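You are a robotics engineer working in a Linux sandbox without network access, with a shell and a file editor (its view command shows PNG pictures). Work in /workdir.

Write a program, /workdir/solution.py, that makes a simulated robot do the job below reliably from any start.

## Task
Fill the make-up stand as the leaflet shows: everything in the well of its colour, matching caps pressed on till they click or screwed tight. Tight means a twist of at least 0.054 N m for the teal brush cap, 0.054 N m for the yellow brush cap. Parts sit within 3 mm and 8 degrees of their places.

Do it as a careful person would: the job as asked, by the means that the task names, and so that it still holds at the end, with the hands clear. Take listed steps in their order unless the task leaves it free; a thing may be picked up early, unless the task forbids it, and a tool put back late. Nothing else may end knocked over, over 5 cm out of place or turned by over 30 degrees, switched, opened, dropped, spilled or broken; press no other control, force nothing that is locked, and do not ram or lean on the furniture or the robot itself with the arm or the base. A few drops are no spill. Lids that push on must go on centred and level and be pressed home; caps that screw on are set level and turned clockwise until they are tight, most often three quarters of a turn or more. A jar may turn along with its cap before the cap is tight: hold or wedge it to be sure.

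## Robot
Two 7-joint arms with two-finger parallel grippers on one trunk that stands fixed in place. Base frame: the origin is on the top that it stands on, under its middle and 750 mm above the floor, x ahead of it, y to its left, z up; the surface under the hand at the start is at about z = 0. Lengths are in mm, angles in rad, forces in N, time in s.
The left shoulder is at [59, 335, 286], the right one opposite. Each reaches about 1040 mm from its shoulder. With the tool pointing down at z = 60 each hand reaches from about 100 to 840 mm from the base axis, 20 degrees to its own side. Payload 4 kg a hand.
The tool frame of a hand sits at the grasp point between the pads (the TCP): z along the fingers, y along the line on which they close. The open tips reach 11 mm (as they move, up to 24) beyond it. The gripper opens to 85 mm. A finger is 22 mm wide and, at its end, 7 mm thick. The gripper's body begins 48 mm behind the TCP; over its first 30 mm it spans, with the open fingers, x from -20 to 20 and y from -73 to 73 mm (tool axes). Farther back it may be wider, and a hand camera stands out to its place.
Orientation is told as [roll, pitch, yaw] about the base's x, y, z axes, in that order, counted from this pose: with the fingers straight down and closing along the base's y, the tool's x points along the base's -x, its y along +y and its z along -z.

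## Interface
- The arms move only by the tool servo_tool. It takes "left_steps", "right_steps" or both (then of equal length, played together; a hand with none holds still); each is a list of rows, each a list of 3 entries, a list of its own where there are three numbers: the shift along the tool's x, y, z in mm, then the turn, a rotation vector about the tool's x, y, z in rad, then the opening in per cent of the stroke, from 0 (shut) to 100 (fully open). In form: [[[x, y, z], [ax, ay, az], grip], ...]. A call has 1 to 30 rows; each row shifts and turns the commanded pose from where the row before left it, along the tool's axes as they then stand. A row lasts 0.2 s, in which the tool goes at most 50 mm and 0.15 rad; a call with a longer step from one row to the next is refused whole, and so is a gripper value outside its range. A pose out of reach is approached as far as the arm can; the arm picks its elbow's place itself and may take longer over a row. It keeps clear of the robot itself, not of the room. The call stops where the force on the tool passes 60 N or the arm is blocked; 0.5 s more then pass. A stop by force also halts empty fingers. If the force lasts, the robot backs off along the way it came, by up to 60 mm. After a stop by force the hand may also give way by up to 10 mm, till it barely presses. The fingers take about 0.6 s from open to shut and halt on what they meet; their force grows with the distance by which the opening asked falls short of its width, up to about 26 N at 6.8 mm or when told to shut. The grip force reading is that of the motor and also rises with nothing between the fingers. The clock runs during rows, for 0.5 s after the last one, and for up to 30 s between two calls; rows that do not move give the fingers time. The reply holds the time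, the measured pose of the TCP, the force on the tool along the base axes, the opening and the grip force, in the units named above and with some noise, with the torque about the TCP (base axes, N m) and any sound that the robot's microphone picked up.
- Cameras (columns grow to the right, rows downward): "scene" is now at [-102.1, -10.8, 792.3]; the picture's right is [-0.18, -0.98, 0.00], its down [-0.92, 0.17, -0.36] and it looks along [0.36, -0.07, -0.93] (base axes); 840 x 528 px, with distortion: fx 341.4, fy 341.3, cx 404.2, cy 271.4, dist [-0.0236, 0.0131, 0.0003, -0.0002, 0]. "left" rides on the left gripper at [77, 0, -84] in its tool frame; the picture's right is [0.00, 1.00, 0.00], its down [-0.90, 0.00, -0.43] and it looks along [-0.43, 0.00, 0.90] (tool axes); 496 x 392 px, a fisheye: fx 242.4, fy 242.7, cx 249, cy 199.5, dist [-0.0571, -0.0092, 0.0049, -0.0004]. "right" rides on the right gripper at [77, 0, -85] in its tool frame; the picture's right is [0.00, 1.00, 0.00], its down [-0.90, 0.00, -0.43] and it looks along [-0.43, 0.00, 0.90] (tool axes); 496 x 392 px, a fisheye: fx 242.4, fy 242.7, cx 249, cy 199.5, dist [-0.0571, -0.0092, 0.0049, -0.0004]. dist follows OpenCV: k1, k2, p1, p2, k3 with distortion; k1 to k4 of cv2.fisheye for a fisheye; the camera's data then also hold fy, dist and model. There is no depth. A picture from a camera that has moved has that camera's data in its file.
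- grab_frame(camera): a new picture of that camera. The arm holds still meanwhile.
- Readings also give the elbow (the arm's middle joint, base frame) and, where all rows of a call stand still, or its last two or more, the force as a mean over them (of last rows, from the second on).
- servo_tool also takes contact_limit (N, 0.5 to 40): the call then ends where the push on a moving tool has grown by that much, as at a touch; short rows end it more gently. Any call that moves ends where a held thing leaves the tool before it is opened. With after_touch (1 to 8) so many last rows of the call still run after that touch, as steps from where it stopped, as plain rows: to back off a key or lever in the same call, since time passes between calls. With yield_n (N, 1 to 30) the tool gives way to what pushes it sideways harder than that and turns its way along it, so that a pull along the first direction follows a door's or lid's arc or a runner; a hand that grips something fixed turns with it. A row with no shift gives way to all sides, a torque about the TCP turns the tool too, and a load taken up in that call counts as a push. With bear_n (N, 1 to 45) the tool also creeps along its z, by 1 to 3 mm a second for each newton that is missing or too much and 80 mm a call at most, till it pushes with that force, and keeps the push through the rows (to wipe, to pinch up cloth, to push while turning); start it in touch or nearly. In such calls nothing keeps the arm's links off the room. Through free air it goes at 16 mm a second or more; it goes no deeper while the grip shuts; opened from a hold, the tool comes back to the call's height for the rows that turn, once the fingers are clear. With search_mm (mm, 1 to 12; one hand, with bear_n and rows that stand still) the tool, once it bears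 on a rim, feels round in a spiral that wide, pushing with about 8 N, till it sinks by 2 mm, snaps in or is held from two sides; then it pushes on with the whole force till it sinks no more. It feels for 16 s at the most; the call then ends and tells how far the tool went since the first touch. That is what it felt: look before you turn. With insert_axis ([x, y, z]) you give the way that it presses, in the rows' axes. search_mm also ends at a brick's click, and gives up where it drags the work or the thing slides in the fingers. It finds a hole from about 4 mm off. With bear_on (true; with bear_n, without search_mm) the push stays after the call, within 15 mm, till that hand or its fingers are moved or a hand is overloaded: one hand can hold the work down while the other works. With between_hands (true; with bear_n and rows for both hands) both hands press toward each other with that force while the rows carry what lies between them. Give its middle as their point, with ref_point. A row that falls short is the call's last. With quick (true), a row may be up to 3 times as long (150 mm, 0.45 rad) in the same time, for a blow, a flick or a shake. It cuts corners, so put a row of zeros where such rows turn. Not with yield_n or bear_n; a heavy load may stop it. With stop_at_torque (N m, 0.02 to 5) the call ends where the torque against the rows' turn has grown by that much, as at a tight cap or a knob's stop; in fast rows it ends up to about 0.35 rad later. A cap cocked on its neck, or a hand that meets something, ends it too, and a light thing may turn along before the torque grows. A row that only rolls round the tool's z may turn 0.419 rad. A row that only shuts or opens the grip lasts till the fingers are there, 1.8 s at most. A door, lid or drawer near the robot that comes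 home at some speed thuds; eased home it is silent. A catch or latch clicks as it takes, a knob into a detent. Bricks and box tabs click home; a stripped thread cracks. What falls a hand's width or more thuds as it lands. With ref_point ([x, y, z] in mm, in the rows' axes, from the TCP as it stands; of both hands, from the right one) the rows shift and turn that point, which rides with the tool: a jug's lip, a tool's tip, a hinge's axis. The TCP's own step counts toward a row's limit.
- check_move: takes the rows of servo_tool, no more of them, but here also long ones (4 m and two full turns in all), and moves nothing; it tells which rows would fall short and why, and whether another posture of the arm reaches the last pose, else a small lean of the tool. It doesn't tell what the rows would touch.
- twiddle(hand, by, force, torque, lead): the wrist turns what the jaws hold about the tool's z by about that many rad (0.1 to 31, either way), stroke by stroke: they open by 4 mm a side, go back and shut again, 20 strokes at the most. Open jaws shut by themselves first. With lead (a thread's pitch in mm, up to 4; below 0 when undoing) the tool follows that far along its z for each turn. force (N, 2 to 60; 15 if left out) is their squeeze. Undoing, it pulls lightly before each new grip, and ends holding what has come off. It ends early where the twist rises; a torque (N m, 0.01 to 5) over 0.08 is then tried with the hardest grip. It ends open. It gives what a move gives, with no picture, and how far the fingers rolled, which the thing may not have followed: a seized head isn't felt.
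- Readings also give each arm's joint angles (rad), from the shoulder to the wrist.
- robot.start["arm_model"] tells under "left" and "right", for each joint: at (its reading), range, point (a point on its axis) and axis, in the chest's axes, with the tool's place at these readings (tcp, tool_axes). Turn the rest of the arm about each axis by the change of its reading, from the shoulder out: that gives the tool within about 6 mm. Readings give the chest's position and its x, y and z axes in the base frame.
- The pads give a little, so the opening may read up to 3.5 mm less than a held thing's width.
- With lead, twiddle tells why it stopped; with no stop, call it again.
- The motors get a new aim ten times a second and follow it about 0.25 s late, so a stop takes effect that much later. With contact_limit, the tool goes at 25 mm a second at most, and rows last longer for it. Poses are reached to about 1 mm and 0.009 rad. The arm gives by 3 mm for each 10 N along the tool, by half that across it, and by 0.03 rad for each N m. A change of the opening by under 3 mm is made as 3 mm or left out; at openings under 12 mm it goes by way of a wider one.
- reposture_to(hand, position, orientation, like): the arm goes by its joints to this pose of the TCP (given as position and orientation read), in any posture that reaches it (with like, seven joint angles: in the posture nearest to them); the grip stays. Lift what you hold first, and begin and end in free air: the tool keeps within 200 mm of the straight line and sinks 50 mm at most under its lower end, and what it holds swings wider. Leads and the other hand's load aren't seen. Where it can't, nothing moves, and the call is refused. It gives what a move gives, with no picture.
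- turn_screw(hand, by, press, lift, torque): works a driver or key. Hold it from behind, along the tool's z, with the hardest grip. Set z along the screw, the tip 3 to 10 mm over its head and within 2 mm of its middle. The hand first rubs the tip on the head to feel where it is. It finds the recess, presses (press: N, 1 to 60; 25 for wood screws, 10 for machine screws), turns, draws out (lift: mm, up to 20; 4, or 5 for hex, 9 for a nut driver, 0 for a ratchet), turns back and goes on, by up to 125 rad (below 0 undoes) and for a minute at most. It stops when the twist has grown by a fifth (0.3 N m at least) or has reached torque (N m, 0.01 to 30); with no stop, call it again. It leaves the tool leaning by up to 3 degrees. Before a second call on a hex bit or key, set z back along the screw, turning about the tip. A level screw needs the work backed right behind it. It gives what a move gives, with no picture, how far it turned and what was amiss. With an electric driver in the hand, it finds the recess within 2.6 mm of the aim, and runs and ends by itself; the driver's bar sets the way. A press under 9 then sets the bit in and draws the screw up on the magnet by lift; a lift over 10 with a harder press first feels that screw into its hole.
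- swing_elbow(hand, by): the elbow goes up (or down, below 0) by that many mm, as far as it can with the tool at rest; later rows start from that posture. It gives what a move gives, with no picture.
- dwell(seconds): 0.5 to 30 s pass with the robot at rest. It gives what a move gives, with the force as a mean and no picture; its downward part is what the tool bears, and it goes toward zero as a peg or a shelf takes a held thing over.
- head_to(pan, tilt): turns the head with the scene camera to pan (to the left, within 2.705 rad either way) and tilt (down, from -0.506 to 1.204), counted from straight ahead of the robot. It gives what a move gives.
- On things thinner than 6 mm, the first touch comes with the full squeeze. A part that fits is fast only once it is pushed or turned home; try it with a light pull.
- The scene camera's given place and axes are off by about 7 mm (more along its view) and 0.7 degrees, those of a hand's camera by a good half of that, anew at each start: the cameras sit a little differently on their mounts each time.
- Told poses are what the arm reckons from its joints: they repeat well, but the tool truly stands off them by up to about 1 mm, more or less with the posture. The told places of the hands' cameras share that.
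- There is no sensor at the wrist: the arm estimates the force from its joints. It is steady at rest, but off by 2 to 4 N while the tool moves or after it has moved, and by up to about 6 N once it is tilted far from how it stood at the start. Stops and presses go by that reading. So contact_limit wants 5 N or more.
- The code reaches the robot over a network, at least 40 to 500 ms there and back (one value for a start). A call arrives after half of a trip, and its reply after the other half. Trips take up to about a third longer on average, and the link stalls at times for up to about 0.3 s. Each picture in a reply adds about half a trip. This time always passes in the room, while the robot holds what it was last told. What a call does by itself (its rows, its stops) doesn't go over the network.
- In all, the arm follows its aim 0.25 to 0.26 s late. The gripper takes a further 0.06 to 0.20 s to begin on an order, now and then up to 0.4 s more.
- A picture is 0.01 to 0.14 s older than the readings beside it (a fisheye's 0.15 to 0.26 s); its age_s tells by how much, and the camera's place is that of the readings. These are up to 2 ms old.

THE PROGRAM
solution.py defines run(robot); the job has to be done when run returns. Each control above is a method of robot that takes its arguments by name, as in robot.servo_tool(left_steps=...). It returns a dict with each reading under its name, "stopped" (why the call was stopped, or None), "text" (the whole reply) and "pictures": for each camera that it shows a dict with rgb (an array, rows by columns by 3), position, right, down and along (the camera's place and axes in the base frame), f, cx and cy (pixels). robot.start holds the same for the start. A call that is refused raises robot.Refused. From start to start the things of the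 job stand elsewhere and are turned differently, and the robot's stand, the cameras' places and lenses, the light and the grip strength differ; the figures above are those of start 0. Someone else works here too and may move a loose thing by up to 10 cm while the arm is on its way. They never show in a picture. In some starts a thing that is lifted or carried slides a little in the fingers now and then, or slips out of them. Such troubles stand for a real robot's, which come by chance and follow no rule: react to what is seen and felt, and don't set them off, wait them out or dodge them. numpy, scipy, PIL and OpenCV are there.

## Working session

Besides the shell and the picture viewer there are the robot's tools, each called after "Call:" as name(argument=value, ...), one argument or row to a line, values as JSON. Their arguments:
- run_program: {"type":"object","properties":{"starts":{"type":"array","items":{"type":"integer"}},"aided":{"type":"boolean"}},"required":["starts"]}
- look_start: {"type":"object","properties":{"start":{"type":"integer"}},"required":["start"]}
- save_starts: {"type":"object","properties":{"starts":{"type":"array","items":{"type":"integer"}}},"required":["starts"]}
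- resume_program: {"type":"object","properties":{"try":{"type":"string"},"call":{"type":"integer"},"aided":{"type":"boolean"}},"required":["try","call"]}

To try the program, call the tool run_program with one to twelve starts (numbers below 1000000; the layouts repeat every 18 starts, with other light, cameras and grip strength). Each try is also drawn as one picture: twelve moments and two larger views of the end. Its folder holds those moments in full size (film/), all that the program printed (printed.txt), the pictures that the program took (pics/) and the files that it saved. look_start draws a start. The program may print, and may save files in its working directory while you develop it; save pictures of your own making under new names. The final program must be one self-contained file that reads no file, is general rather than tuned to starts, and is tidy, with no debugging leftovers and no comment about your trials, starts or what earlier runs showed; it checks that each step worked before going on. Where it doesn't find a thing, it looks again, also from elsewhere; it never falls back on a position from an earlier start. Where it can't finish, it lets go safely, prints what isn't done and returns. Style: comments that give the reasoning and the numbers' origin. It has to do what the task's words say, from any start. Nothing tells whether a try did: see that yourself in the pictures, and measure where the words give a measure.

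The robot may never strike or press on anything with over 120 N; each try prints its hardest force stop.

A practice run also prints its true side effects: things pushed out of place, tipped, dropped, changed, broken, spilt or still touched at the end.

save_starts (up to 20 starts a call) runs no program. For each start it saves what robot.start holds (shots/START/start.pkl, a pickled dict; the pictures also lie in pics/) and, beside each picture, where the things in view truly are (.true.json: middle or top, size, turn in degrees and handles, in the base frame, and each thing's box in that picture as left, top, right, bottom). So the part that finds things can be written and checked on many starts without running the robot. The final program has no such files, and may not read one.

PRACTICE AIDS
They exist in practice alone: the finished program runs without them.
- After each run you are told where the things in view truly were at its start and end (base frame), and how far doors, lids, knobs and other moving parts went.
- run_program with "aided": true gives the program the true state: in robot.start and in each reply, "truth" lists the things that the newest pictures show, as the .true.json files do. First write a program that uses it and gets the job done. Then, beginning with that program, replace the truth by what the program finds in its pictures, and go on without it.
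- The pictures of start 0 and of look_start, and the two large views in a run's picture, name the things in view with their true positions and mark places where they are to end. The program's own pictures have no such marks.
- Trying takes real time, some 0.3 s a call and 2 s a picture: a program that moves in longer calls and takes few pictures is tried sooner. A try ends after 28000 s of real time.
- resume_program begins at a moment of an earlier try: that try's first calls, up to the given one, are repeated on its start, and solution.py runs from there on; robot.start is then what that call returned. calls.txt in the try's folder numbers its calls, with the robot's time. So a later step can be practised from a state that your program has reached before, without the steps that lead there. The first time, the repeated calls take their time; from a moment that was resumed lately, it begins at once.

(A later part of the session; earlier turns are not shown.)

```bash
cd /workdir && cat src/h_look.py
```

```text
from g_plan import *
# ---------------------------------------------------------------------------------------------
# Keeping the scene up to date
# ---------------------------------------------------------------------------------------------

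class Slide:
    """Follows a held part, which can only slide and turn along the pads, from picture to picture."""

    # Away from the camera (mm), across its view (mm), and the turn (rad).
    TRIALS = np.array(list(product(np.arange(-10, 12.1, 1.0), np.arange(-9.6, 9.7, 0.4), np.radians([-6, -3, 0, 3, 6]))))

    def __init__(self, part, gripped):
        self.part, self.gripped, self.scores = part, gripped, 0.0

    def follow(self, tool, view):
        """The part's pose in the tool frame: as it was gripped, unless the outline clearly lies elsewhere."""
        pieces = list(view.outline(self.part, tool @ self.gripped, view.usable))
        if sum(len(piece[1]) for piece in pieces) < 30:
            return self.gripped
        points, normals = (np.vstack([piece[k] for piece in pieces]) for k in (1, 3))
        middle = self.part.middle(self.gripped)
        sight = unit(middle - CAMERA)
        directions = np.array([sight, np.cross(EY, sight)])
        moved = ((apply(inverse(tool), points) - middle) @ turn(np.outer(self.TRIALS[:, 2], -EY))
                 + (middle + self.TRIALS[:, :2] @ directions)[:, None])
        self.scores = 0.6 * self.scores + view.sharpness(apply(tool, moved), normals).mean(1)
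        scores = self.scores / self.scores.max()
        best = np.argmax(scores - abs(self.TRIALS) @ (0.002, 0.002, 0.25))
        if scores[(abs(self.TRIALS) < (2.1, 0.9, 0.01)).all(1)].max() > 0.87 * scores[best]:
            return self.gripped
        depth, across, angle = self.TRIALS[best]
        depth -= np.clip(depth, 0, 2.5)     # shaded rims make a part look thinner, and so up to 2.5 mm farther
        return nudged(self.gripped, np.append((depth, across) @ directions, angle * EY), middle)


class Eyes:
    def __init__(self, robot, scene, arms):
        self.robot, self.scene, self.arms = robot, scene, arms
        self.leaflet = self.castor = self.slide = None
        self.doubted = set()    # things that a single picture didn't show in their places
        self.trusted = set()    # those of them that a look round then found there after all

    def look(self, arm):
        """A view from a hand, with the hands and what it holds blanked out."""
        view = View(self.robot.grab_frame(camera=arm.hand)["pictures"][arm.hand], arm.mount, 0.5)
        view.usable = view.open_to(None, [make_hand(each.tool, each.width) for each in self.arms])
        if arm.held is not None:
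            part = self.scene.carried
            if arm.width < 3:
                raise Hitch(f"the {part.name} has slipped out")
            arm.hold(part, self.slide.follow(arm.tool, view))
            view.usable = view.open_to(None, [Thing(part.name, part.pieces, arm.tool @ arm.held)])
        return view

    def get_bearings(self):
        """Find the boards and the furniture in the first pictures, or else in new ones from higher up."""
        pictures, views = self.robot.start["pictures"].values(), []
        for pan in (0.35, -0.35, None):
            for picture in pictures:
                views.append(View(picture, np.eye(4), 6))
                views[-1].usable = views[-1].open_to(None, [make_hand(arm.tool, arm.width) for arm in self.arms])
            boards = {hand: find_board(views, hand) for hand in HANDS}
            leaflet, castor = find_leaflet(views), boards["left"] and find_trolley(views, boards["left"])
            if pan is None or all(found is not None for found in (boards["right"], leaflet, castor)):
                break
            self.robot.head_to(pan=pan, tilt=1.15)
            for arm in self.arms:
                arm.move(shifted(arm.aim, 30 * EZ) @ pose(turn(pan * EZ)), speed=0.5)
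            pictures = [self.robot.grab_frame(camera=camera)["pictures"][camera] for camera in ("scene", *HANDS)]
        if not all(boards.values()):
            raise Hitch("the boards with the parts are not in sight")
        self.scene.boards, self.leaflet, self.castor = boards, leaflet, castor
        self.scene.furnish(leaflet, castor)

    def look_round(self, arm, centre, height=220, count=4):
        """Views from a hand that points down over a place, or as near to it as it can, and rolls between them."""
        balls = np.vstack([hand_balls(0), arm.load])
        rolls = (np.arange(count) - (count - 1) / 2) * 6.1 / count
        shifts = [0 * EX] + [radius * heading(k * np.pi / 4) for radius in range(25, 150, 25) for k in range(8)]
        for shift in shifts:
            tool = flat_pose(*(centre + shift)[:2], height, yaw_of(arm.aim @ pose(TOOL_DOWN))) @ pose(TOOL_DOWN)
            all_round = tool @ np.array([pose(turn(roll * EZ)) for roll in np.arange(0, 6.2, 0.4)])
            costs, trails = arm.stances([tool])
            if (self.scene.room_gaps(apply(all_round, balls[:, :3]), balls[:, 3], 20).min() < 15
                    or costs.min(initial=np.inf) > 1.6):
                continue
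            last_joint = trails[np.argmin(costs + abs(trails[:, 0] - arm.joints)[:, :6].max(1)), 0, 6]
            path = [tool @ pose(turn((roll - last_joint) * arm.chain.signs[6] * EZ))
                    for roll in (rolls if last_joint < 0 else -rolls)]
            with suppress(NoWay):
                arm.opening = 0.0
                arm.travel(path)
                views = [self.look(arm)]
                for goal in path[1:]:
                    arm.move(goal)
                    views.append(self.look(arm))
                return views
        raise NoWay(f"the {arm.hand} hand can't get over {np.rint(centre[:2])}")

    def nearest_arm(self, place):
        return min(self.arms, key=lambda arm: norm(arm.chain.shoulder - place) + norm(arm.aim[:3, 3] - place))

    def calibrate(self, arm):
        """Find the stand, and from it the camera's place on the hand. It fails if the stand is moved meanwhile."""
        scene = self.scene
        middle = between(*(board.frame for board in scene.boards.values()), 0.5)
        for aside in (0, -80, 60, 0, 0):
            known = scene.stand.frame
            views = self.look_round(arm, middle[:3, 3] + aside * EX if known is None else known[:3, 3], 180, 3)
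            mount, misfit = solve_mount(views, scene.stand)
            if self.find_stand(views) and misfit < 0.8:
                arm.mount = mount
                return
        raise Hitch(f"the {arm.hand} camera doesn't show the stand well")

    def survey(self):
        scene = self.scene
        self.get_bearings()
        looks = []
        for arm in self.arms[::-1]:
            self.calibrate(arm)
            views = self.look_round(arm, scene.boards[arm.hand].frame[:3, 3])
            board = scene.boards[arm.hand] = find_board(views, arm.hand) or scene.boards[arm.hand]
            if arm.hand == "right":
                scene.cloth = find_cloth(views, board)
            else:
                castor = find_trolley(views, board)
                scene.furnish(self.leaflet, self.castor if castor is None else castor)
            looks.append((views, board.frame[:3, 3]))
        self.search(looks)

    def search(self, looks):
        """Look for all missing parts in (views, middle of their region), those with most of their colour first."""
        scene = self.scene
        dots = [Thing("dot", [round_piece(colour, (STAND_TOP, DOT_RADIUS + 1), at=dot)], scene.stand.frame, colour)
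                for colour, (_, _, dot) in WELLS.items()]
        for part in sorted(scene.missing(), key=lambda part: part.kind == "lipstick"):
            if any(self.find_in_place(part, views) for views, centre in looks if self.near_stand(centre)):
                continue
            part.sunk = 24 if part.kind == "blusher brush" else None        # it may stand in its holder
            found = [(best, views) for views, centre in looks if (best := search_part(
                part, views, dots + scene.others(), scene.floor_at, norm((TABLE - centre)[..., :2]) < 270))]
            if found:
                best, views = max(found, key=lambda item: item[0].gain)
                part.frame, part.sunk = best.frame, part.sunk if best.frame[2, 2] > 0.9 else None
                part.pointing = end_evidence(part, part.frame, views, self.masks(views, part))

    def find_in_place(self, part, views):
        """Whether a part that was lost sight of stands in its place, having slipped in."""
        scene, host = self.scene, self.scene.host(part)
        if part.last_seen is None or host not in (None, *scene.placed):
            return False
        last_seen = part.last_seen
        scene.place(part, scene.goal(part))
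        seen = match(part, part.frame, views, self.masks(views, part))
        if seen.share < LEAST_SHARE[part.kind] or seen.whole < 0.6:
            scene.lose(part)
            part.last_seen = last_seen
        elif host is None:
            scene.done.add(part)
        return part in scene.placed

    def review(self, place):
        """Look round over a place, and bring all that is near it up to date."""
        scene = self.scene
        views = self.look_round(self.nearest_arm(place), place)
        before = {thing: thing.middle() for thing in self.doubted if thing.frame is not None}
        if (scene.stand in self.doubted or self.near_stand(place)) and self.find_stand(views):
            self.doubted.discard(scene.stand)
        for hand, board in scene.boards.items():
            if norm((board.middle() - place)[:2]) < 150:
                scene.boards[hand] = find_board(views, hand) or board
        in_doubt = {part for part in scene.others() if part in before and norm((before[part] - place)[:2]) < 150}
        self.doubted -= in_doubt
        for part in self.gone(views, place) | in_doubt - set(scene.placed):
            scene.lose(part)
        self.search([(views, place)])
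        self.trusted |= {thing for thing, middle in before.items() if thing not in self.doubted
                         and thing.frame is not None and norm(thing.middle() - middle) < 5}

    def catch_up(self):
        """Look for doubted and missing things where they were last seen, then all over the table."""
        scene = self.scene
        left, right = (scene.boards[hand].frame[:3, 3] for hand in HANDS)
        elsewhere = [(left + right) / 2 + (x, 0, 0) for x in (70, -110)]
        elsewhere += [board + (x, side * y, 0) for x, y in ((0, 0), (130, 60), (-110, 150), (-130, -100))
                      for board, side in ((left, 1), (right, -1))]
        visited = []
        while True:
            self.doubted = {thing for thing in self.doubted if thing.frame is not None}
            wanted = [thing.middle() for thing in self.doubted] + [part.last_seen for part in scene.missing()]
            if not wanted:
                return
            wanted = [place for place in wanted if place is not None]
            elsewhere.sort(key=lambda place: norm(place - wanted[0]) if wanted else 0)
            places = [place for place in wanted + elsewhere if all(norm((place - old)[:2]) > 50 for old in visited)]
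            if not places:
                break
            visited.append(places[0])
            with suppress(NoWay):
                self.review(places[0])
        scene.given_up.update(scene.missing())
        self.doubted.clear()

    # ---- checks on the way ------------------------------------------------------------------

    def masks(self, views, part):
        """What can be seen of a part in each view."""
        others, middle = self.scene.others(part), part.middle()
        if middle[2] < STAND_TOP + 10 and self.scene.floor_at(middle) < STAND_TOP:
            others.append(self.scene.stand)
        if part in self.scene.placed:
            others = [other for other in others if other is not self.scene.host(part)]
        twins = [other for other in others if other.colour == part.colour]
        return [view.open_to(middle, others) & view.open_to(None, twins) for view in views]

    def near_stand(self, place):
        return norm((self.scene.stand.middle() - place)[:2]) < 200

    def stand_fit(self, frame, views):
        """The stand's pose near this one; None if too few of its dots are where they should be."""
        scene, before = self.scene, self.scene.stand.frame
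        scene.move_stand(frame)
        masks = [view.open_to(None, scene.others()) for view in views]
        if before is not None:
            scene.move_stand(before)
        scene.stand.frame = before

        def prior(trial):
            return np.append(level_prior(0)(trial), (trial - frame)[:2, 3] / 3)

        frame = fit(scene.stand, frame, views, masks, prior)
        rings = [apply(frame, (points + points.mean(0)) / 2) for _, points in scene.stand.pieces[1:]]
        right = sum(likeness(views[-1:], masks[-1:], colour, ring).mean() for colour, ring in zip(WELLS, rings))
        in_sight = sum(sample(masks[-1], views[-1].project(ring)).mean() for ring in rings)
        return frame if right >= 0.6 * in_sight - 0.3 else None

    def find_stand(self, views):
        """Find the stand where it was, or else anywhere in the views; tell whether it was found."""
        before = self.scene.stand.frame
        frame = None if before is None else self.stand_fit(before, views)
        for view in views[::-1]:
            if frame is None and (rough := find_stand(view)) is not None:
                frame = self.stand_fit(rough, [view])
        if frame is not None:
            self.scene.move_stand(frame)
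        return frame is not None

    def gone(self, views, place):
        """The parts round a place that the views no longer show."""
        parts = [part for part in self.scene.others()
                 if norm((part.middle() - place)[:2]) < 170 and self.scene.cap_on(part) is None]
        matches = [match(part, part.frame, views, self.masks(views, part)) for part in parts]
        return {part for part, seen in zip(parts, matches) if seen.area > 150 and seen.whole < 0.15}

    def doubt(self, things):
        things = set(things) - self.trusted
        if things:
            self.doubted |= things
            raise Moved("the " + " and the ".join(thing.name for thing in things) + " may have been moved")

    def check_stand(self, views):
        frame = self.stand_fit(self.scene.stand.frame, views)
        if frame is None:
            self.doubt([self.scene.stand])
        elif self.scene.move_stand(frame) > 8:
            raise Moved("the stand has been moved")

    def check_round(self, views, place):
        """Make sure that nothing has been moved near a place to which a hand is about to go down."""
        if self.near_stand(place):
            self.check_stand(views)
        self.doubt(self.gone(views[-1:], place) - set(self.scene.placed))

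    def refit(self, part, views):
        """Correct where a resting part is and how it is turned. Its height and slope stay."""
        before, masks = part.frame, self.masks(views, part)
        frame = fit(part, before, views, masks, resting_prior(part, before))
        seen = match(part, frame, views[-1:], masks[-1:])
        if seen.area > 80 and seen.whole < 0.3:
            self.doubt([part])
            return
        yaw = turn_of(frame[:3, :3] @ before[:3, :3].T)[2] if part.square or abs(before[2, 2]) < 0.9 else 0.0
        core = apply(before, part.core)
        part.frame = nudged(before, np.append((apply(frame, part.core) - core) * (1, 1, 0), yaw * EZ), core)
        if part in self.scene.placed:
            self.scene.place(part, part.frame)

    def check_ends(self, part, views):
        """Make sure, from near by, which way a part points."""
        part.pointing += end_evidence(part, part.frame, views, self.masks(views, part))
        if part.pointing < -0.1:
            part.frame, part.pointing = part.reversed(part.frame), -part.pointing
            raise Moved(f"the {part.name} points the other way")
```

```bash
cd /workdir && cat src/i_job.py; cat tmp/devwrap.py; cat tmp/ed.py; cat tmp/rp.py
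```

```text
from h_look import *
# ---------------------------------------------------------------------------------------------
# The job
# ---------------------------------------------------------------------------------------------

TOUCH = 6.0             # N: just over the 2 to 4 N by which the force reading is off in motion
BUMP = 10.0             # N: ends a move that should meet nothing
TWIST = 0.1             # N m for the brush caps: nearly twice the 0.054 asked, as the reading is rough
TRIES = 12              # moves and hitches for one part before it is given up
# Where to feel for an opening, in steps along the pads (the way a part can slide in them) and across them.
PECKS = [(1, 0), (-1, 0), (0, 1), (0, -1), (2, 0), (-2, 0), (1, 1), (-1, -1), (1, -1), (-1, 1), (3, 0), (-3, 0)]


class Job:
    def __init__(self, robot):
        self.scene = Scene()
        readings = dict(robot.start)
        left, right = self.arms = [Arm(robot, readings, self.scene, hand) for hand in HANDS]
        left.other, right.other = right, left
        self.eyes, self.planner = Eyes(robot, self.scene, self.arms), Planner(self.scene, self.arms)

    # ---- taking a part ----------------------------------------------------------------------

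    def lower(self, arm, *goals, short=0.0):
        """Go down through poses, meeting nothing before the last `short` mm."""
        if TOUCHED in arm.feel(*goals, limit=BUMP, still=2) and apart(arm.tool, goals[-1])[0] > short + 1:
            raise Hitch(f"the {arm.hand} hand met something")

    def approach(self, part, hold):
        """Bring the open fingers round a part, looking at it from over the clutter and again from near by."""
        arm, planned = hold.arm, part.frame
        arm.opening = hold.opening
        arm.travel(hold.empty[::-1] + hold.loaded[1:])
        views = []
        for stage in (1, 0):
            views.append(self.eyes.look(arm))
            self.eyes.check_round(views, part.middle())
            self.eyes.refit(part, views)
            if not stage and part not in self.scene.placed:
                self.eyes.check_ends(part, views[-1:])
            path = [part.frame @ inverse(planned) @ tool for tool in hold.empty]
            distance, angle = apart(path[0], hold.empty[0])
            if distance > 12 or angle > 0.2 or (distance > 2.5 or angle > 0.06) and not self.planner.site(
                    part, part.frame, nudge=8).gap(hold.opening, along_path(path, (0, 20, 40, 70))):
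                raise Moved(f"the {part.name} is not quite where it seemed")
            arm.way_back = [tool[:3, 3] for tool in path[stage + 1:]]
            self.lower(arm, path[stage + 1], path[stage], short=0 if stage else 2.5)

    def take(self, part, hold):
        arm = hold.arm
        self.approach(part, hold)
        seen = inverse(arm.tool) @ part.frame
        arm.grip(0.0)
        self.scene.lose(part)
        width = arm.width
        if not -3.5 < width - 2 * part.radius < 2:      # the pads give by up to 3.5 mm
            arm.grip(hold.opening)
            raise Hitch(f"the fingers shut to {width:.1f} mm, not on the {part.name}")
        # The pads have centred the part and turned it into their plane.
        held = pose(axes_from(seen[:3, 2] * (1, 0, 1), hold.grip.tool[1, :3]), seen[:3, 3] * (1, 0, 1))
        arm.hold(part, held)
        self.eyes.slide, part.turned = Slide(part, held), 0.0
        arm.way_back = [(arm.aim + goal - hold.loaded[0])[:3, 3] for goal in hold.loaded[1:]]

    # ---- putting it down --------------------------------------------------------------------

    def carry(self, arm, part, frames, drops):
        """Bring the held part over the first of these poses at which, or up to `drops` mm over which, it can be left."""
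        grip = Grip(0.0, inverse(arm.held))
        for frame, drop in product(frames, drops):
            site = self.planner.site(part, shifted(frame, drop * EZ))
            for _ in range(2):
                if found := site.find_hold(arm, grip):
                    hold = found[1]
                    with suppress(NoWay):
                        arm.travel(hold.loaded[::-1] + hold.empty[1:])
                        return hold, shifted(hold.loaded[0] @ inverse(grip.tool), -drop * EZ)
                    self.planner.shunned.append(hold.loaded[0])
        raise Hitch(f"the hand can't put the {part.name} there as it holds it")

    def release(self, arm, hold):
        arm.hold(None, None)
        self.eyes.trusted.clear()
        arm.way_back = [(arm.aim + goal - hold.empty[0])[:3, 3] for goal in hold.empty[1:]]
        arm.grip(hold.opening)
        arm.withdraw()

    def lay_down(self, arm, part, spot=None):
        """Leave the held part at this spot on the table, or at any other that is free."""
        spots = [frame for _, frame in sorted(self.planner.spots(part, arm.aim[:3, 3]), key=lambda item: item[0])]
        hold, frame = self.carry(arm, part, spots if spot is None else [spot] + spots, (0, 3))
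        self.eyes.check_round([self.eyes.look(arm)], frame[:3, 3])
        arm.way_back = [arm.aim[:3, 3]]
        tool = frame @ inverse(arm.held)
        arm.feel(pose(tool[:3, :3], (*tool[:2, 3], arm.aim[2, 3])), shifted(tool, -5 * EZ), limit=TOUCH)
        if arm.tool[2, 3] > tool[2, 3] + 10:
            self.planner.shunned.append(hold.loaded[0])
            raise Hitch(f"the {part.name} met something before the table")
        part.frame = frame
        self.release(arm, hold)

    def peck(self, arm, part, seat):
        """Feel round for the opening that a part has missed; tell whether it went in. The hand lifts off before
        each step aside, since dragging would push the light stand along."""
        def height():
            return arm.tool[2, 3] - seat[2, 3]

        def try_at(place, lift):
            top = (height() + lift) * EZ
            arm.move(pose(seat[:3, :3], arm.aim[:3, 3] + lift * EZ), shifted(seat, place + top), speed=0.08)
            arm.feel(shifted(seat, place - 9 * EZ), limit=TOUCH, step=3)

        along = unit(np.cross(seat[:3, 1], EZ))
        steps = np.array(PECKS) @ [along, np.cross(EZ, along)]
        # Below this height the brush is in the bottle's neck, or the stick in the cap, so the error is small.
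        guided = {"brush cap": 11, "lipstick cap": 23}.get(part.kind, 0)
        deepest, best = height(), np.zeros(3)
        for size, lift, enough in ((3.0, 5, max(guided, seated(part))), (1.3, 3, seated(part))):
            for place in best + size * steps:
                if deepest < enough:
                    break
                try_at(place, lift)
                if height() < deepest - 1:
                    deepest, best = height(), place
            if deepest > guided:
                break
        if part.kind == "brush cap" and seated(part) < deepest < guided:     # nowhere deeper: it has slid in the grip
            try_at(best, 3)
            return height() < guided
        return height() < seated(part)

    def insert(self, arm, part):
        """Put the held part into its well, or a cap on its host."""
        scene, host = self.scene, self.scene.host(part)
        hold, frame = self.carry(arm, part, [scene.goal(part)], (0, 2, 4.5, 7))
        roll = inverse(scene.goal(part)) @ frame
        entry = STAND_TOP if host is None else SEATS[host.kind] + host.high[2]
        depth = entry - SEATS[part.kind] - part.low[2]

        def sight(views):
            """The tool's pose with the part on its seat, after one more look."""
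            views.append(self.eyes.look(arm))
            self.eyes.check_stand(views)
            if host is not None:
                self.eyes.refit(host, views)
            return scene.goal(part) @ roll @ inverse(arm.held)

        def over(seat):
            return shifted(seat, max(arm.aim[2, 3] - seat[2, 3], depth + 5) * EZ)

        first = []
        seat = sight(first)
        arm.way_back = [arm.aim[:3, 3]]
        self.lower(arm, over(seat), shifted(seat, (depth + 14) * EZ))
        for feel_round in (False, True):
            seat = sight(first[:])
            text = arm.feel(over(seat), shifted(seat, -9 * EZ), limit=TOUCH)
            if arm.tool[2, 3] - seat[2, 3] < seated(part) or feel_round and self.peck(arm, part, seat):
                break
            arm.move(shifted(arm.aim, (seat[2, 3] + depth + 14 - arm.aim[2, 3]) * EZ), speed=0.2)
        else:
            self.planner.shunned.append(hold.loaded[0])
            part.pointing = 0.0
            raise Hitch(f"the {part.name} doesn't go in")
        scene.place(part, scene.goal(part))
        try:
            if host is None or part.kind == "lipstick cap" and ("snap" in text or self.press(arm)):
                scene.done.add(part)
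        finally:        # a cap that is on would take its lipstick along
            self.release(arm, hold)
        views = [self.eyes.look(arm)]
        self.eyes.check_stand(views)
        self.eyes.refit(part, views)

    # ---- making caps fast -------------------------------------------------------------------

    def press(self, arm):
        """Press straight down from a touch till a cap clicks; tell whether it did. The arm gives 0.4 mm a newton."""
        start, clicked = arm.aim, False
        for limit in (13, 22):
            clicked = clicked or "snap" in arm.feel(shifted(start, -12 * EZ), limit=limit, step=1.5)
        arm.move(arm.tool, speed=0.1)
        return clicked

    def top_hold(self, part, tips):
        """A Hold from straight above with the fingertips at this height on a part in the stand."""
        grip = Grip(0.0, pose(TOOL_DOWN, (tips + finger_tip(2 * part.radius)) * EZ))
        site = self.planner.site(part, part.frame)
        for arm in self.arms[::-1]:     # the right elbow has more room to wander while the wrist rolls
            if found := site.find_hold(arm, grip):
                return found[1]
        raise Hitch(f"no hand gets at the {part.name} from above")

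    def press_home(self, part):
        """Press a lipstick cap that didn't click in the grip with the shut fingertips."""
        hold = self.top_hold(part, part.high[2] + 22)
        self.approach(part, hold)
        hold.arm.grip(0.0)
        hold.arm.feel(shifted(hold.arm.aim, -28 * EZ), limit=TOUCH)
        if self.press(hold.arm) or hold.arm.tool[2, 3] < hold.empty[0][2, 3] - 21:
            self.scene.done.add(part)

    def screw_tight(self, part):
        """Turn a brush cap down. Its thread takes two turns of 2.6 mm; the square well holds the bottle."""
        hold = self.top_hold(part, 14)
        arm = hold.arm
        self.approach(part, hold)
        for _ in range(4):
            rolled, tight = arm.twiddle(14, TWIST, 2.6)
            part.turned += rolled
            if tight and part.turned < 7:       # too early: it sits askew, so back it off
                part.turned -= arm.twiddle(-2, TWIST, None)[0]
            elif tight and rolled < 0.5:        # a fresh grip can't turn it either
                self.scene.place(part, shifted(self.scene.goal(part), -5 * EZ))
                self.scene.done.add(part)
                break
            elif not tight and part.turned > 27:        # the thread hasn't taken: it is lifted off and set on anew
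                del self.scene.placed[part]
                break
        arm.grip(hold.opening)

    # ---- the whole --------------------------------------------------------------------------

    def deliver(self, arm, part, spot):
        """Bring the held part to a spot or (None) to its place. After a hitch it is laid down to be taken anew."""
        scene, to_stand = self.scene, spot is None
        for _ in range(7):
            try:
                arm.withdraw()
                if arm.width < 3:
                    break
                self.eyes.catch_up()
                if to_stand and scene.host(part) in (None, *scene.placed):
                    self.insert(arm, part)
                else:
                    self.lay_down(arm, part, spot)
                return
            except Hitch as hitch:
                if arm.held is None:
                    raise
                print(f"{part.name}: {hitch}")
                to_stand = to_stand and isinstance(hitch, Moved)
                with suppress(Hitch):
                    arm.play([], still=2)       # time for empty fingers to shut
        else:
            arm.way_back = [arm.aim[:3, 3]]
            with suppress(Hitch):
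                arm.feel(shifted(arm.aim, -arm.aim[2, 3] * EZ), limit=TOUCH)
        part.last_seen = arm.tool[:3, 3]
        arm.hold(None, None)
        arm.grip(2 * part.radius + 12)
        raise Moved(f"the {part.name} is out of the hand")

    def advance(self, parts, tries):
        """Make one move toward finishing these parts."""
        scene = self.scene
        for part in parts:
            if part in scene.placed:
                tries[part] += 1
                (self.screw_tight if part.kind == "brush cap" else self.press_home)(part)
                return
        # Lying parts go in aslant, which is easier while the stand is emptier.
        move = self.planner.next_move(sorted(parts, key=lambda p: (tries[p] // 4, p.frame[2, 2] > 0.99, -tries[p])))
        if move is None:
            tries.update(parts * 4)
            for part in parts:
                scene.lose(part)
            raise Hitch("no hand gets at the " + " or the ".join(part.name for part in parts))
        part, (hold, spot) = move
        tries[part if part in parts else parts[0]] += 1
        try:
            self.take(part, hold)
        except Hitch as hitch:
            if not isinstance(hitch, Moved):
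                self.planner.shunned.append(hold.empty[0])
            raise
        self.deliver(hold.arm, part, spot)

    def do_step(self, kind):
        scene, tries = self.scene, Counter()
        for _ in range(5 * TRIES):
            try:
                for arm in self.arms:
                    arm.withdraw()
                self.eyes.catch_up()
                parts = [part for part in scene.others(*scene.done) if part.kind == kind and tries[part] < TRIES
                         and scene.host(part) in (None, *scene.done)]
                if not parts:
                    return
                self.advance(parts, tries)
            except Hitch as hitch:
                print(f"{kind}: {hitch}")

    def run(self):
        self.eyes.survey()
        for _ in range(2):
            for kind in STEPS:
                self.do_step(kind)
            self.eyes.review(self.scene.stand.middle())
            if len(self.scene.done) == len(self.scene.parts):
                return


def seated(part):
    """A part that stops less than this (mm) over its seat is on it: about half the height of the last rim on its way."""
    return 3.0 if part.kind == "brush cap" else 9.0


def run(robot):
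    job = Job(robot)
    try:
        job.run()
    except Hitch as hitch:
        print(f"Stopped: {hitch}")
    left_over = [part.name for part in job.scene.parts if part not in job.scene.done]
    print("Not done: " + ", ".join(left_over) if left_over else "The stand is filled.")


# ===== dev logging =====
import pickle, time, traceback, builtins, sys
np.set_printoptions(precision=1, suppress=True, linewidth=200)
_LOG = open('log.txt', 'w'); _ST = dict(t=0.0, n=0, truth={}, job=None, pics=[], hitches=0)
def log(*a): builtins.print(f"{_ST['t']:7.1f}", *a, file=_LOG, flush=True)
def print(*a):
    _ST['hitches'] += 1; log('PRINT', *a)
_CAP = dict(hitches=12, t=1700)
class _Cap(Exception): pass
class _Proxy:
    def __init__(s, r): s._r = r; s.start = r.start; s.Refused = r.Refused
    def __getattr__(s, name):
        f = getattr(s._r, name)
        def call(**k):
            if _ST['hitches'] > _CAP['hitches'] or _ST['t'] > _CAP['t']: raise _Cap()
            try: r = f(**k)
            except s._r.Refused as e:
                log('REFUSED', name, e, *([k['hand'], [a.joints.tolist() for a in _ST['job'].arms], np.round(k['like'], 3).tolist()] if 'like' in k else [])); raise
            _ST['n'] += 1; _ST['t'] = r.get('time', _ST['t']); j = _ST['job']
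            if r.get('truth'): _ST['truth'].update({t['name']: t for t in r['truth']})
            if name == 'grab_frame':
                p = r['pictures'][k['camera']]
                _ST['pics'].append(dict(cam=k['camera'], t=_ST['t'], call=_ST['n'], p={a: b for a, b in p.items() if a != 'rgb'}, truth=r.get('truth'), who=[fr.name for fr in traceback.extract_stack()[-6:-2]],
                    tool={a.hand: a.tool for a in j.arms}, width={a.hand: a.width for a in j.arms}, mount={a.hand: a.mount for a in j.arms}, held=next((a.held for a in j.arms if a.hand == k['camera']), None), part=_ST.get('part'),
                    stand=j.scene.stand.frame, boards={h: b.frame for h, b in j.scene.boards.items()}, parts={q.name: (q.frame, q.sunk) for q in j.scene.parts}, placed=[q.name for q in j.scene.placed]))
                pickle.dump(_ST['pics'], open('pics.pkl', 'wb')); log(f"#{_ST['n']} pic {len(_ST['pics'])}")
            elif name != 'head_to':
                h = k.get('hand') or ('left' if 'left_steps' in k else 'right')
                extra = [l.replace("the force on the tool changed by as much as was asked; the commanded pose now lies on the row's line, as far along as the tool got", 'TOUCH') for l in r['text'].split('\n') if not l.startswith(('left_', 'right_', 'time', 'chest', 'head pan', 'left joints', 'right joints', 'hardest press', 'stops so'))]
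                who = [fr.name for fr in traceback.extract_stack()[-5:-1] if fr.name != 'play']
                log(f"#{_ST['n']}", h[0], '.'.join(who), len(k.get(h + '_steps', [])), np.array(r[h + '_position']), 'F', np.array(r[h + '_wrist_force']), 'w', r[h + '_gripper_width'], *extra, *(['q', np.array(r[h + '_joint angles'])] if 'travel' in who else []),
                    *(['miss', np.round(abs(np.array(k['like']) - r[h + '_joint angles']).max(), 2)] if 'like' in k else []))
            return r
        return call
def _err(part, frame):
    t = _ST['truth'].get(part.name)
    if t is None or frame is None: return ''
    return f"err {part.middle(frame) - t['centre']} tilt {np.degrees(np.arccos(np.clip(frame[2, 2], -1, 1))):.0f}/{t['tilt']}"
def _wrap(cls, name, before=None, after=None):
    f = getattr(cls, name) if isinstance(cls, type) else cls[name]
    def g(*a, **k):
        c = before(*a, **k) if before else None; t0 = time.process_time()
        r = f(*a, **k)
        if after: after(r, c, time.process_time() - t0, *a, **k)
        return r
    setattr(cls, name, g) if isinstance(cls, type) else cls.__setitem__(name, g)
def _pose(p, f): return 'None' if f is None else f"{p.middle(f)} z{np.round(f[:3, 2], 2).tolist()}"
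def _take(j, part, hold): _ST['part'] = part.name
_wrap(Job, 'take', _take)
_wrap(globals(), 'solve_mount', None, lambda r, c, dt, *a: log('MOUNT', r[0][:3, 3], round(r[1], 2)))
_wrap(Eyes, 'search', lambda e, l: e.scene.missing(), lambda r, c, dt, e, l: [log('FOUND', p.name, _pose(p, p.frame), _err(p, p.frame)) for p in c])
_wrap(Eyes, 'refit', lambda e, p, v: p.frame, lambda r, c, dt, e, p, v: log('refit', p.name, p.middle() - p.middle(c), f'{np.degrees(apart(c, p.frame)[1]):.1f}deg', _err(p, p.frame)))
_wrap(Eyes, 'check_stand', lambda e, v: e.scene.stand.frame, lambda r, c, dt, e, v: apart(c, e.scene.stand.frame)[0] > 1 and log('stand moved', (e.scene.stand.frame - c)[:2, 3], _err(Thing('make-up stand', e.scene.stand.pieces), e.scene.stand.frame)))
def _slide(r, c, dt, s, tool, v):
    t = _ST['truth'].get(s.part.name)
    log('inhand', s.part.name, *(['SLID', s.part.middle(r) - s.part.middle(s.gripped), f'{np.degrees(apart(r, s.gripped)[1]):.0f}deg'] if r is not s.gripped else []), 'true', apply(inverse(tool), t['centre']) - s.part.middle(s.gripped) if t else '')
_wrap(Slide, 'follow', None, _slide)
_wrap(Eyes, 'check_ends', lambda e, p, v: p.pointing, lambda r, c, dt, e, p, v: p.kind != 'lipstick' and abs(p.frame[2, 2]) < .9 and log('ends', p.name, round(c, 2), round(p.pointing, 2)))
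_wrap(Job, 'peck', lambda j, a, p, seat: log('PECK', p.name, 'seat', seat[:3, 3]))
_wrap(Scene, 'lose', lambda s, p: log('LOSE', p.name))
_wrap(Scene, 'furnish', lambda s, l, c: log('ROOM', *[None if f is None else f[:2, 3] for f in (l, c, s.boards['left'].frame, s.boards['right'].frame)]))
_wrap(Planner, 'next_move', None, lambda r, c, dt, *a: log('PLAN', f'{dt:.1f}s', *([r[0].name, _pose(r[0], r[0].frame), r[1].hold.arm.hand, r[1].hold.grip.slant, round(r[1].hold.grip.cost, 1), r[1].hold.opening, '->', _pose(r[0], r[1].spot)] if r else ['NONE'])))
_wrap(Job, '__init__', lambda j, r: _ST.update(job=j))
_run = run
def run(robot):
    try: _run(_Proxy(robot))
    except _Cap: log('CAPPED'); builtins.print('CAPPED')
    except Exception: log('CRASH', traceback.format_exc()); builtins.print('CRASH'); return
    finally: log('CPU', round(time.process_time()))
    j = _ST['job']; builtins.print('done', len(j.scene.done), 'hitches', _ST['hitches'] - 1)
def sub(path, old, new, count=1):
    path = '/workdir/' + path; s = open(path).read()
    assert s.count(old) >= 1, (path, old[:60])
    open(path, 'w').write(s.replace(old, new, count))
def cut(path, start, end, new):
    path = '/workdir/' + path; s = open(path).read()
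    a = s.index(start); b = s.index(end, a) if end else len(s)
    open(path, 'w').write(s[:a] + new + s[b:]); return s[a:b]
"""replay helper: R('014_start10'); r.view(k), r.scene(k), r.show([k..])"""
import sys, os, pickle, glob
os.environ['OMP_NUM_THREADS']='1'
sys.path.insert(0,'/workdir/src')
from i_job import *
from PIL import Image
np.set_printoptions(precision=2, suppress=True, linewidth=200)
def grid(ims,n):
    h=max(i.shape[0] for i in ims);w=max(i.shape[1] for i in ims)
    ims=[np.pad(i,((0,h-i.shape[0]),(0,w-i.shape[1]),(0,0))) for i in ims]
    ims=ims+[ims[0]*0]*(-len(ims)%n)
    return np.vstack([np.hstack(ims[i:i+n]) for i in range(0,len(ims),n)])
class FakeArm:
    def __init__(s,e,h): s.hand=h; s.tool=e['tool'][h]; s.width=e['width'][h]; s.mount=e['mount'][h]; s.aim=s.tool
class R:
    def __init__(s,name):
        s.dir='/workdir/runs/'+name; s.P=pickle.load(open(s.dir+'/pics.pkl','rb')); s.name=name
        s.files=sorted((f for f in glob.glob(s.dir+'/pics/*.png') if not os.path.basename(f).startswith('000_')),key=lambda f:int(os.path.basename(f).split('_')[0]))
    def at(s,t): return int(np.argmin([abs(p['t']-t) for p in s.P]))
    def truth(s,k):
        T={}
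        for p in s.P[:k+1]: T.update({t['name']:t for t in p['truth'] or []})
        return T
    def arm(s,k): return FakeArm(s.P[k],s.P[k]['cam'])
    def view(s,k):
        e=s.P[k];p=dict(e['p']);p['rgb']=np.array(Image.open(s.files[k]).convert('RGB'))
        v=View(p,e['mount'].get(e['cam'],np.eye(4)),0.5)
        v.usable=v.open_to(None,[make_hand(e['tool'][h],e['width'][h]) for h in HANDS]); return v
    def scene(s,k):
        e=s.P[k];sc=Scene();sc.stand.frame=e['stand']
        sc.boards={h:Thing(h+' board',[box_piece('wood',BOARD_HALF,BOARD_TOP)],f) for h,f in e['boards'].items()}
        for p in sc.parts:
            p.frame,p.sunk=e['parts'][p.name]
            if p.name in e['placed']: sc.place(p,p.frame)
        sc.by={p.name:p for p in sc.parts}
        return sc
    def draw(s,k,zoom=1,over=True):
        v=s.view(k);sc=s.scene(k);e=s.P[k]
        im=cv2.resize(np.clip(v.rgb*190,0,255).astype(np.uint8)[:,:,::-1],None,fx=zoom,fy=zoom,interpolation=cv2.INTER_CUBIC)
        things=[(p,p.frame) for p in sc.others()]+[(b,b.frame) for b in (sc.stand,*sc.boards.values()) if b.frame is not None]
        if e['held'] is not None: things.append((sc.by[e['part']],e['tool'][e['cam']]@e['held']))
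        for p,f in things if over else ():
            for _,rim,_ in v.rims(p,f):
                q=np.rint(((v.project(rim)+.5)*zoom-.5)*16).astype(np.int32)
                cv2.polylines(im,[q],True,(0,255,0),1,cv2.LINE_AA,4)
        cv2.putText(im,f"{k} t={e['t']:.0f}",(4,14),0,.5,(255,255,255),1)
        return im
    def show(s,ks,n=3,zoom=1,over=True): cv2.imwrite('/workdir/tmp/o.png',grid([s.draw(k,zoom,over) for k in ks],min(n,len(ks))))
def crop(v,p,frame,size=100,px=200,paint=True):
    c=v.project(p.middle(frame));k=px/(size*v.scale(p.middle(frame)))
    M=np.array([[k,0,px/2-k*c[0]],[0,k,px/2-k*c[1]]])
    im=cv2.warpAffine(np.clip(v.rgb*190,0,255).astype(np.uint8)[:,:,::-1].copy(),M,(px,px),flags=cv2.INTER_CUBIC)
    pm=cv2.warpAffine((np.dstack([v.paints['black'],v.paints[p.colour],v.paints['gold' if p.kind in('lipstick','blusher brush') else 'hole']])*255*(.3+.7*v.usable[...,None])).astype(np.uint8),M,(px,px))
    for _,rim,_ in v.rims(p,frame):
        q=np.rint((v.project(rim)*k+M[:,2])*16).astype(np.int32)
        cv2.polylines(pm if paint else im,[q],True,(255,255,255),1,cv2.LINE_AA,4)
    return np.vstack([im,pm]) if paint else im
if __name__=='__main__':
    r=R(sys.argv[1]);a=[x for x in sys.argv[2:] if x[0]!='-'];z=2 if '-z' in sys.argv else 1
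    r.show([r.at(float(x[1:])) if x[0]=='t' else int(x) for x in a],3 if z==1 else 2,z,'-n' not in sys.argv)
```

```bash
cd /workdir && ls runs | tail -12; for s in 1 7 8 9; do echo == $s; grep inhand runs/017_start$s/log.txt | awk '{$2="";print}' | cut -c1-110 | awk -F'true' '{split($2,a,/[][ ]+/); n=sqrt(a[2]^2+a[3]^2+a[4]^2); if (n>1.6 || $1~/SLID/) print}'; done; cat tmp/v8.py; cat tmp/v5.py; cat tmp/t11.py | head -40
```

```text
012_start9
013_start13
014_start10
014_start8
015_start9
016_start1
016_start8
016_start9
017_start1
017_start7
017_start8
017_start9
== 1
434.9  yellow brush cap true [ 1.5 -0.3 -1.6]
440.0  yellow brush cap true [ 1.1 -0.6 -1.6]
446.4  yellow brush cap true [ 1.5 0. -1.4]
834.6  pink lipstick cap true [ 0.9 0.2 -2.9]
839.1  pink lipstick cap SLID [-4. 0. 8.7] 3deg true [ 1.1 0.1 -2.1]
963.2  red lipstick cap true [ 1.5 0.2 -2.5]
967.7  red lipstick cap true [ 2.2 0.5 -2.5]
1017.1  purple lipstick cap true [-1.5 0. -0.9]
== 7
366.8  yellow nail polish SLID [6.9 0. 5.5] 6deg true [17.1 0.3 17.6]
373.7  yellow nail polish SLID [6.9 0. 5.5] 6deg true [17.1 -0.1 17.6]
377.9  yellow nail polish SLID [8.1 0. 5.2] 3deg true [17. 0. 18.1]
435.7  yellow nail polish SLID [8.8 0. 4.4] 3deg true [18.1 -0.6 18. ]
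447.8  yellow nail polish SLID [9.4 0. 3.6] 3deg true [18.1 0. 18.7]
459.9  yellow nail polish SLID [10. 0. 2.8] 3deg true [18.1 -0.5 17.7]
471.9  yellow nail polish SLID [10. 0. 2.8] 3deg true [17.8 -0.5 18.3]
== 8
134.3  teal nail polish true [-1.3 -0.4 2.8]
140.4  teal nail polish true [-1.3 -0.2 2.3]
475.4  yellow brush cap true [ 1.6 -0.3 -0.5]
568.7  yellow brush cap true [ 2.4 -0.6 -0.8]
573.2  yellow brush cap true [ 2.4 0.2 -0.8]
969.8  orange lipstick cap true [-0.5 0.3 -1.5]
1044.7  blue blusher brush SLID [ 4. 0. -3.2] 0deg true [0.6 0.2 0.8]
1050.7  blue blusher brush SLID [ 3.4 0. -2.4] 0deg true [ 0. -0.5 0.5]
1054.2  blue blusher brush SLID [ 4. 0. -3.2] 0deg true [ 0.3 -0.4 0.4]
== 9
from rp import *
D=[]
for n in sys.argv[1:]:
    r=R(n);g=None
    for k,e in enumerate(r.P):
        if e['held'] is None: g=None;continue
        if e['who'][-1]=='take' or g is None: g=e['held'];D.append([])
        t={x['name']:x for x in e['truth']}.get(e['part'])
        if e['who'][-1] in('take','look_round') or e['who'][-2]=='take' or e['who'][-1]=='approach' or not t or e['width'][e['cam']]<5 or len(D[-1])>=3: continue
        p=Part(*e['part'].split(' ',1));T=apply(inverse(e['tool'][e['cam']]),t['centre'])
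        if norm(T-p.middle(g))<40: D[-1].append((n,k,e['part'],g,T))
D=[d for d in D if d];print(len(D),sum(map(len,D)));pickle.dump(D,open('inhand.pkl','wb'))
ims=[];Rs={}
for d in D:
    n,k,nm,g,T=d[-1];r=Rs.setdefault(n,None) or R(n);Rs[n]=r;p=Part(*nm.split(' ',1))
    ims.append(crop(r.view(k),p,r.arm(k).tool@g,60,110))
cv2.imwrite('o.png',grid(ims[:56],14))
from rp import *
import d_find
rows=[]
f0=d_find.settle_fit
def sf(p,f,*a):
    m=f0(p,f,*a);print('   ',p.middle(f),round(f[2,2],1),'->',p.middle(m.frame),round(m.frame[2,2],2),np.array(m[:4]));return m
d_find.settle_fit=sf
for n,nm in (('017_start9','yellow nail polish'),('017_start7','teal nail polish')):
    r=R(n);k0=next(k for k,e in enumerate(r.P) if e['parts']['teal nail polish'][0] is not None);sc=r.scene(k0)
    p=sc.by[nm];t=r.truth(k0-1)[nm];print(t['centre'])
    V=[r.view(k) for k in range(k0-4,k0)]
    print(search_part(p,V,[],sc.floor_at,norm(TABLE-sc.boards['left'].frame[:3,3])<270) is not None)
    f=p.standing(*t['centre'][:2],8,np.radians(t['yaw']));print(np.array(match(p,f,V,[v.usable for v in V])[:4]))
    rows+=[crop(v,p,f,110,140) for v in V]
    V=[r.view(k) for k in range(3,7)]
    print(np.array(match(p,p.frame,V,[v.usable for v in V])[:4]))
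    rows+=[crop(v,p,p.frame,110,140) for v in V]
cv2.imwrite('o.png',grid(rows,8))
from data import *
import multiprocessing as mp
cv2.setNumThreads(1)
def inside(frame,half,p): return (abs(apply(inverse(frame),p)[...,:2])<half).all(-1)
def one(i):
    out=[];D=raw(i);T=truth(D);V=views(i,D);t0=time.time()
    st=make_stand();sv=[v for v in V if v.tag=='stand' and v.h=='left']
    B=[v for v in V if v.tag=='board']
    t=[t for t in D[0]['truth']+D[3]['truth'] if t['name']=='make-up stand'][0]
    T={**T,**truth(D[:6])}
    st.frame=flat_pose(*t['centre'][:2],0,np.radians(t['yaw']))
    boards={h:find_board([v for v in B if v.h==h],h) for h in HANDS}
    def floor_at(p):
        return np.maximum(STAND_TOP*inside(st.frame,STAND_HALF,p),BOARD_TOP*(inside(boards['left'].frame,BOARD_HALF,p)|inside(boards['right'].frame,BOARD_HALF,p)))
    others=[]
    for c,(_,_,dot) in WELLS.items():
        d=Thing('dot',[round_piece(c,(STAND_TOP,DOT_RADIUS+1),at=dot)],st.frame);d.colour=c;others.append(d)
    others.append(st)
    names=[(c,'nail polish') for c in('teal','yellow')]+[('blue','blusher brush')]+[(c,'brush cap') for c in('teal','yellow')]+[(c,k) for k in('lipstick cap','lipstick') for c in('pink','red','purple','orange')]
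    res={}
    for c,k in names:
        p=Part(c,k);p.sunk=24 if c=='blue' else None;h='right' if 'cap' in k else 'left'
        where=norm(TABLE-boards[h].frame[:3,3])<290
        f=search_part(p,[v for v in B if v.h==h],others,floor_at,where)
        t=T[p.name]
        if not f: out.append(f'{i} {p.name} NONE');continue
        p.frame=f.frame;others.append(p);res[p.name]=p.frame
        e=p.middle()-t['centre'];tilt=np.degrees(np.arccos(p.frame[2,2]))
        if t['tilt']>45: dy=(np.degrees(np.arctan2(p.frame[1,2],p.frame[0,2]))-t['yaw'])%180-90
        else: dy=(np.degrees(yaw_of(p.frame))-t['yaw']+45)%90-45 if p.square else 0
        away=unit(p.middle()-boards[h].frame[:3,3])@p.frame[:3,2]
        if norm(e)>5 or abs(tilt-t['tilt'])>6 or f.share<.4 or (t['tilt']>45 and 'cap' not in k and away<0):
            out.append(f"{i} {p.name} {t['centre']} e={e} tilt {tilt:.0f}/{t['tilt']} dyaw {dy:.1f} away {away:.1f} {f.gain:.0f} {f.share:.2f}")
    pickle.dump(dict(parts=res,stand=st.frame,boards={h:b.frame for h,b in boards.items()}),open(f'found{i}.pkl','wb'))
    return '\n'.join(out+[f'-- {i} {time.time()-t0:.0f}s'])
if __name__=='__main__':
    L=[int(a) for a in sys.argv[1:]] or list(RUNS)
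    with mp.Pool(2) as P:
        for r in P.imap(one,L): print(r,flush=True)
```

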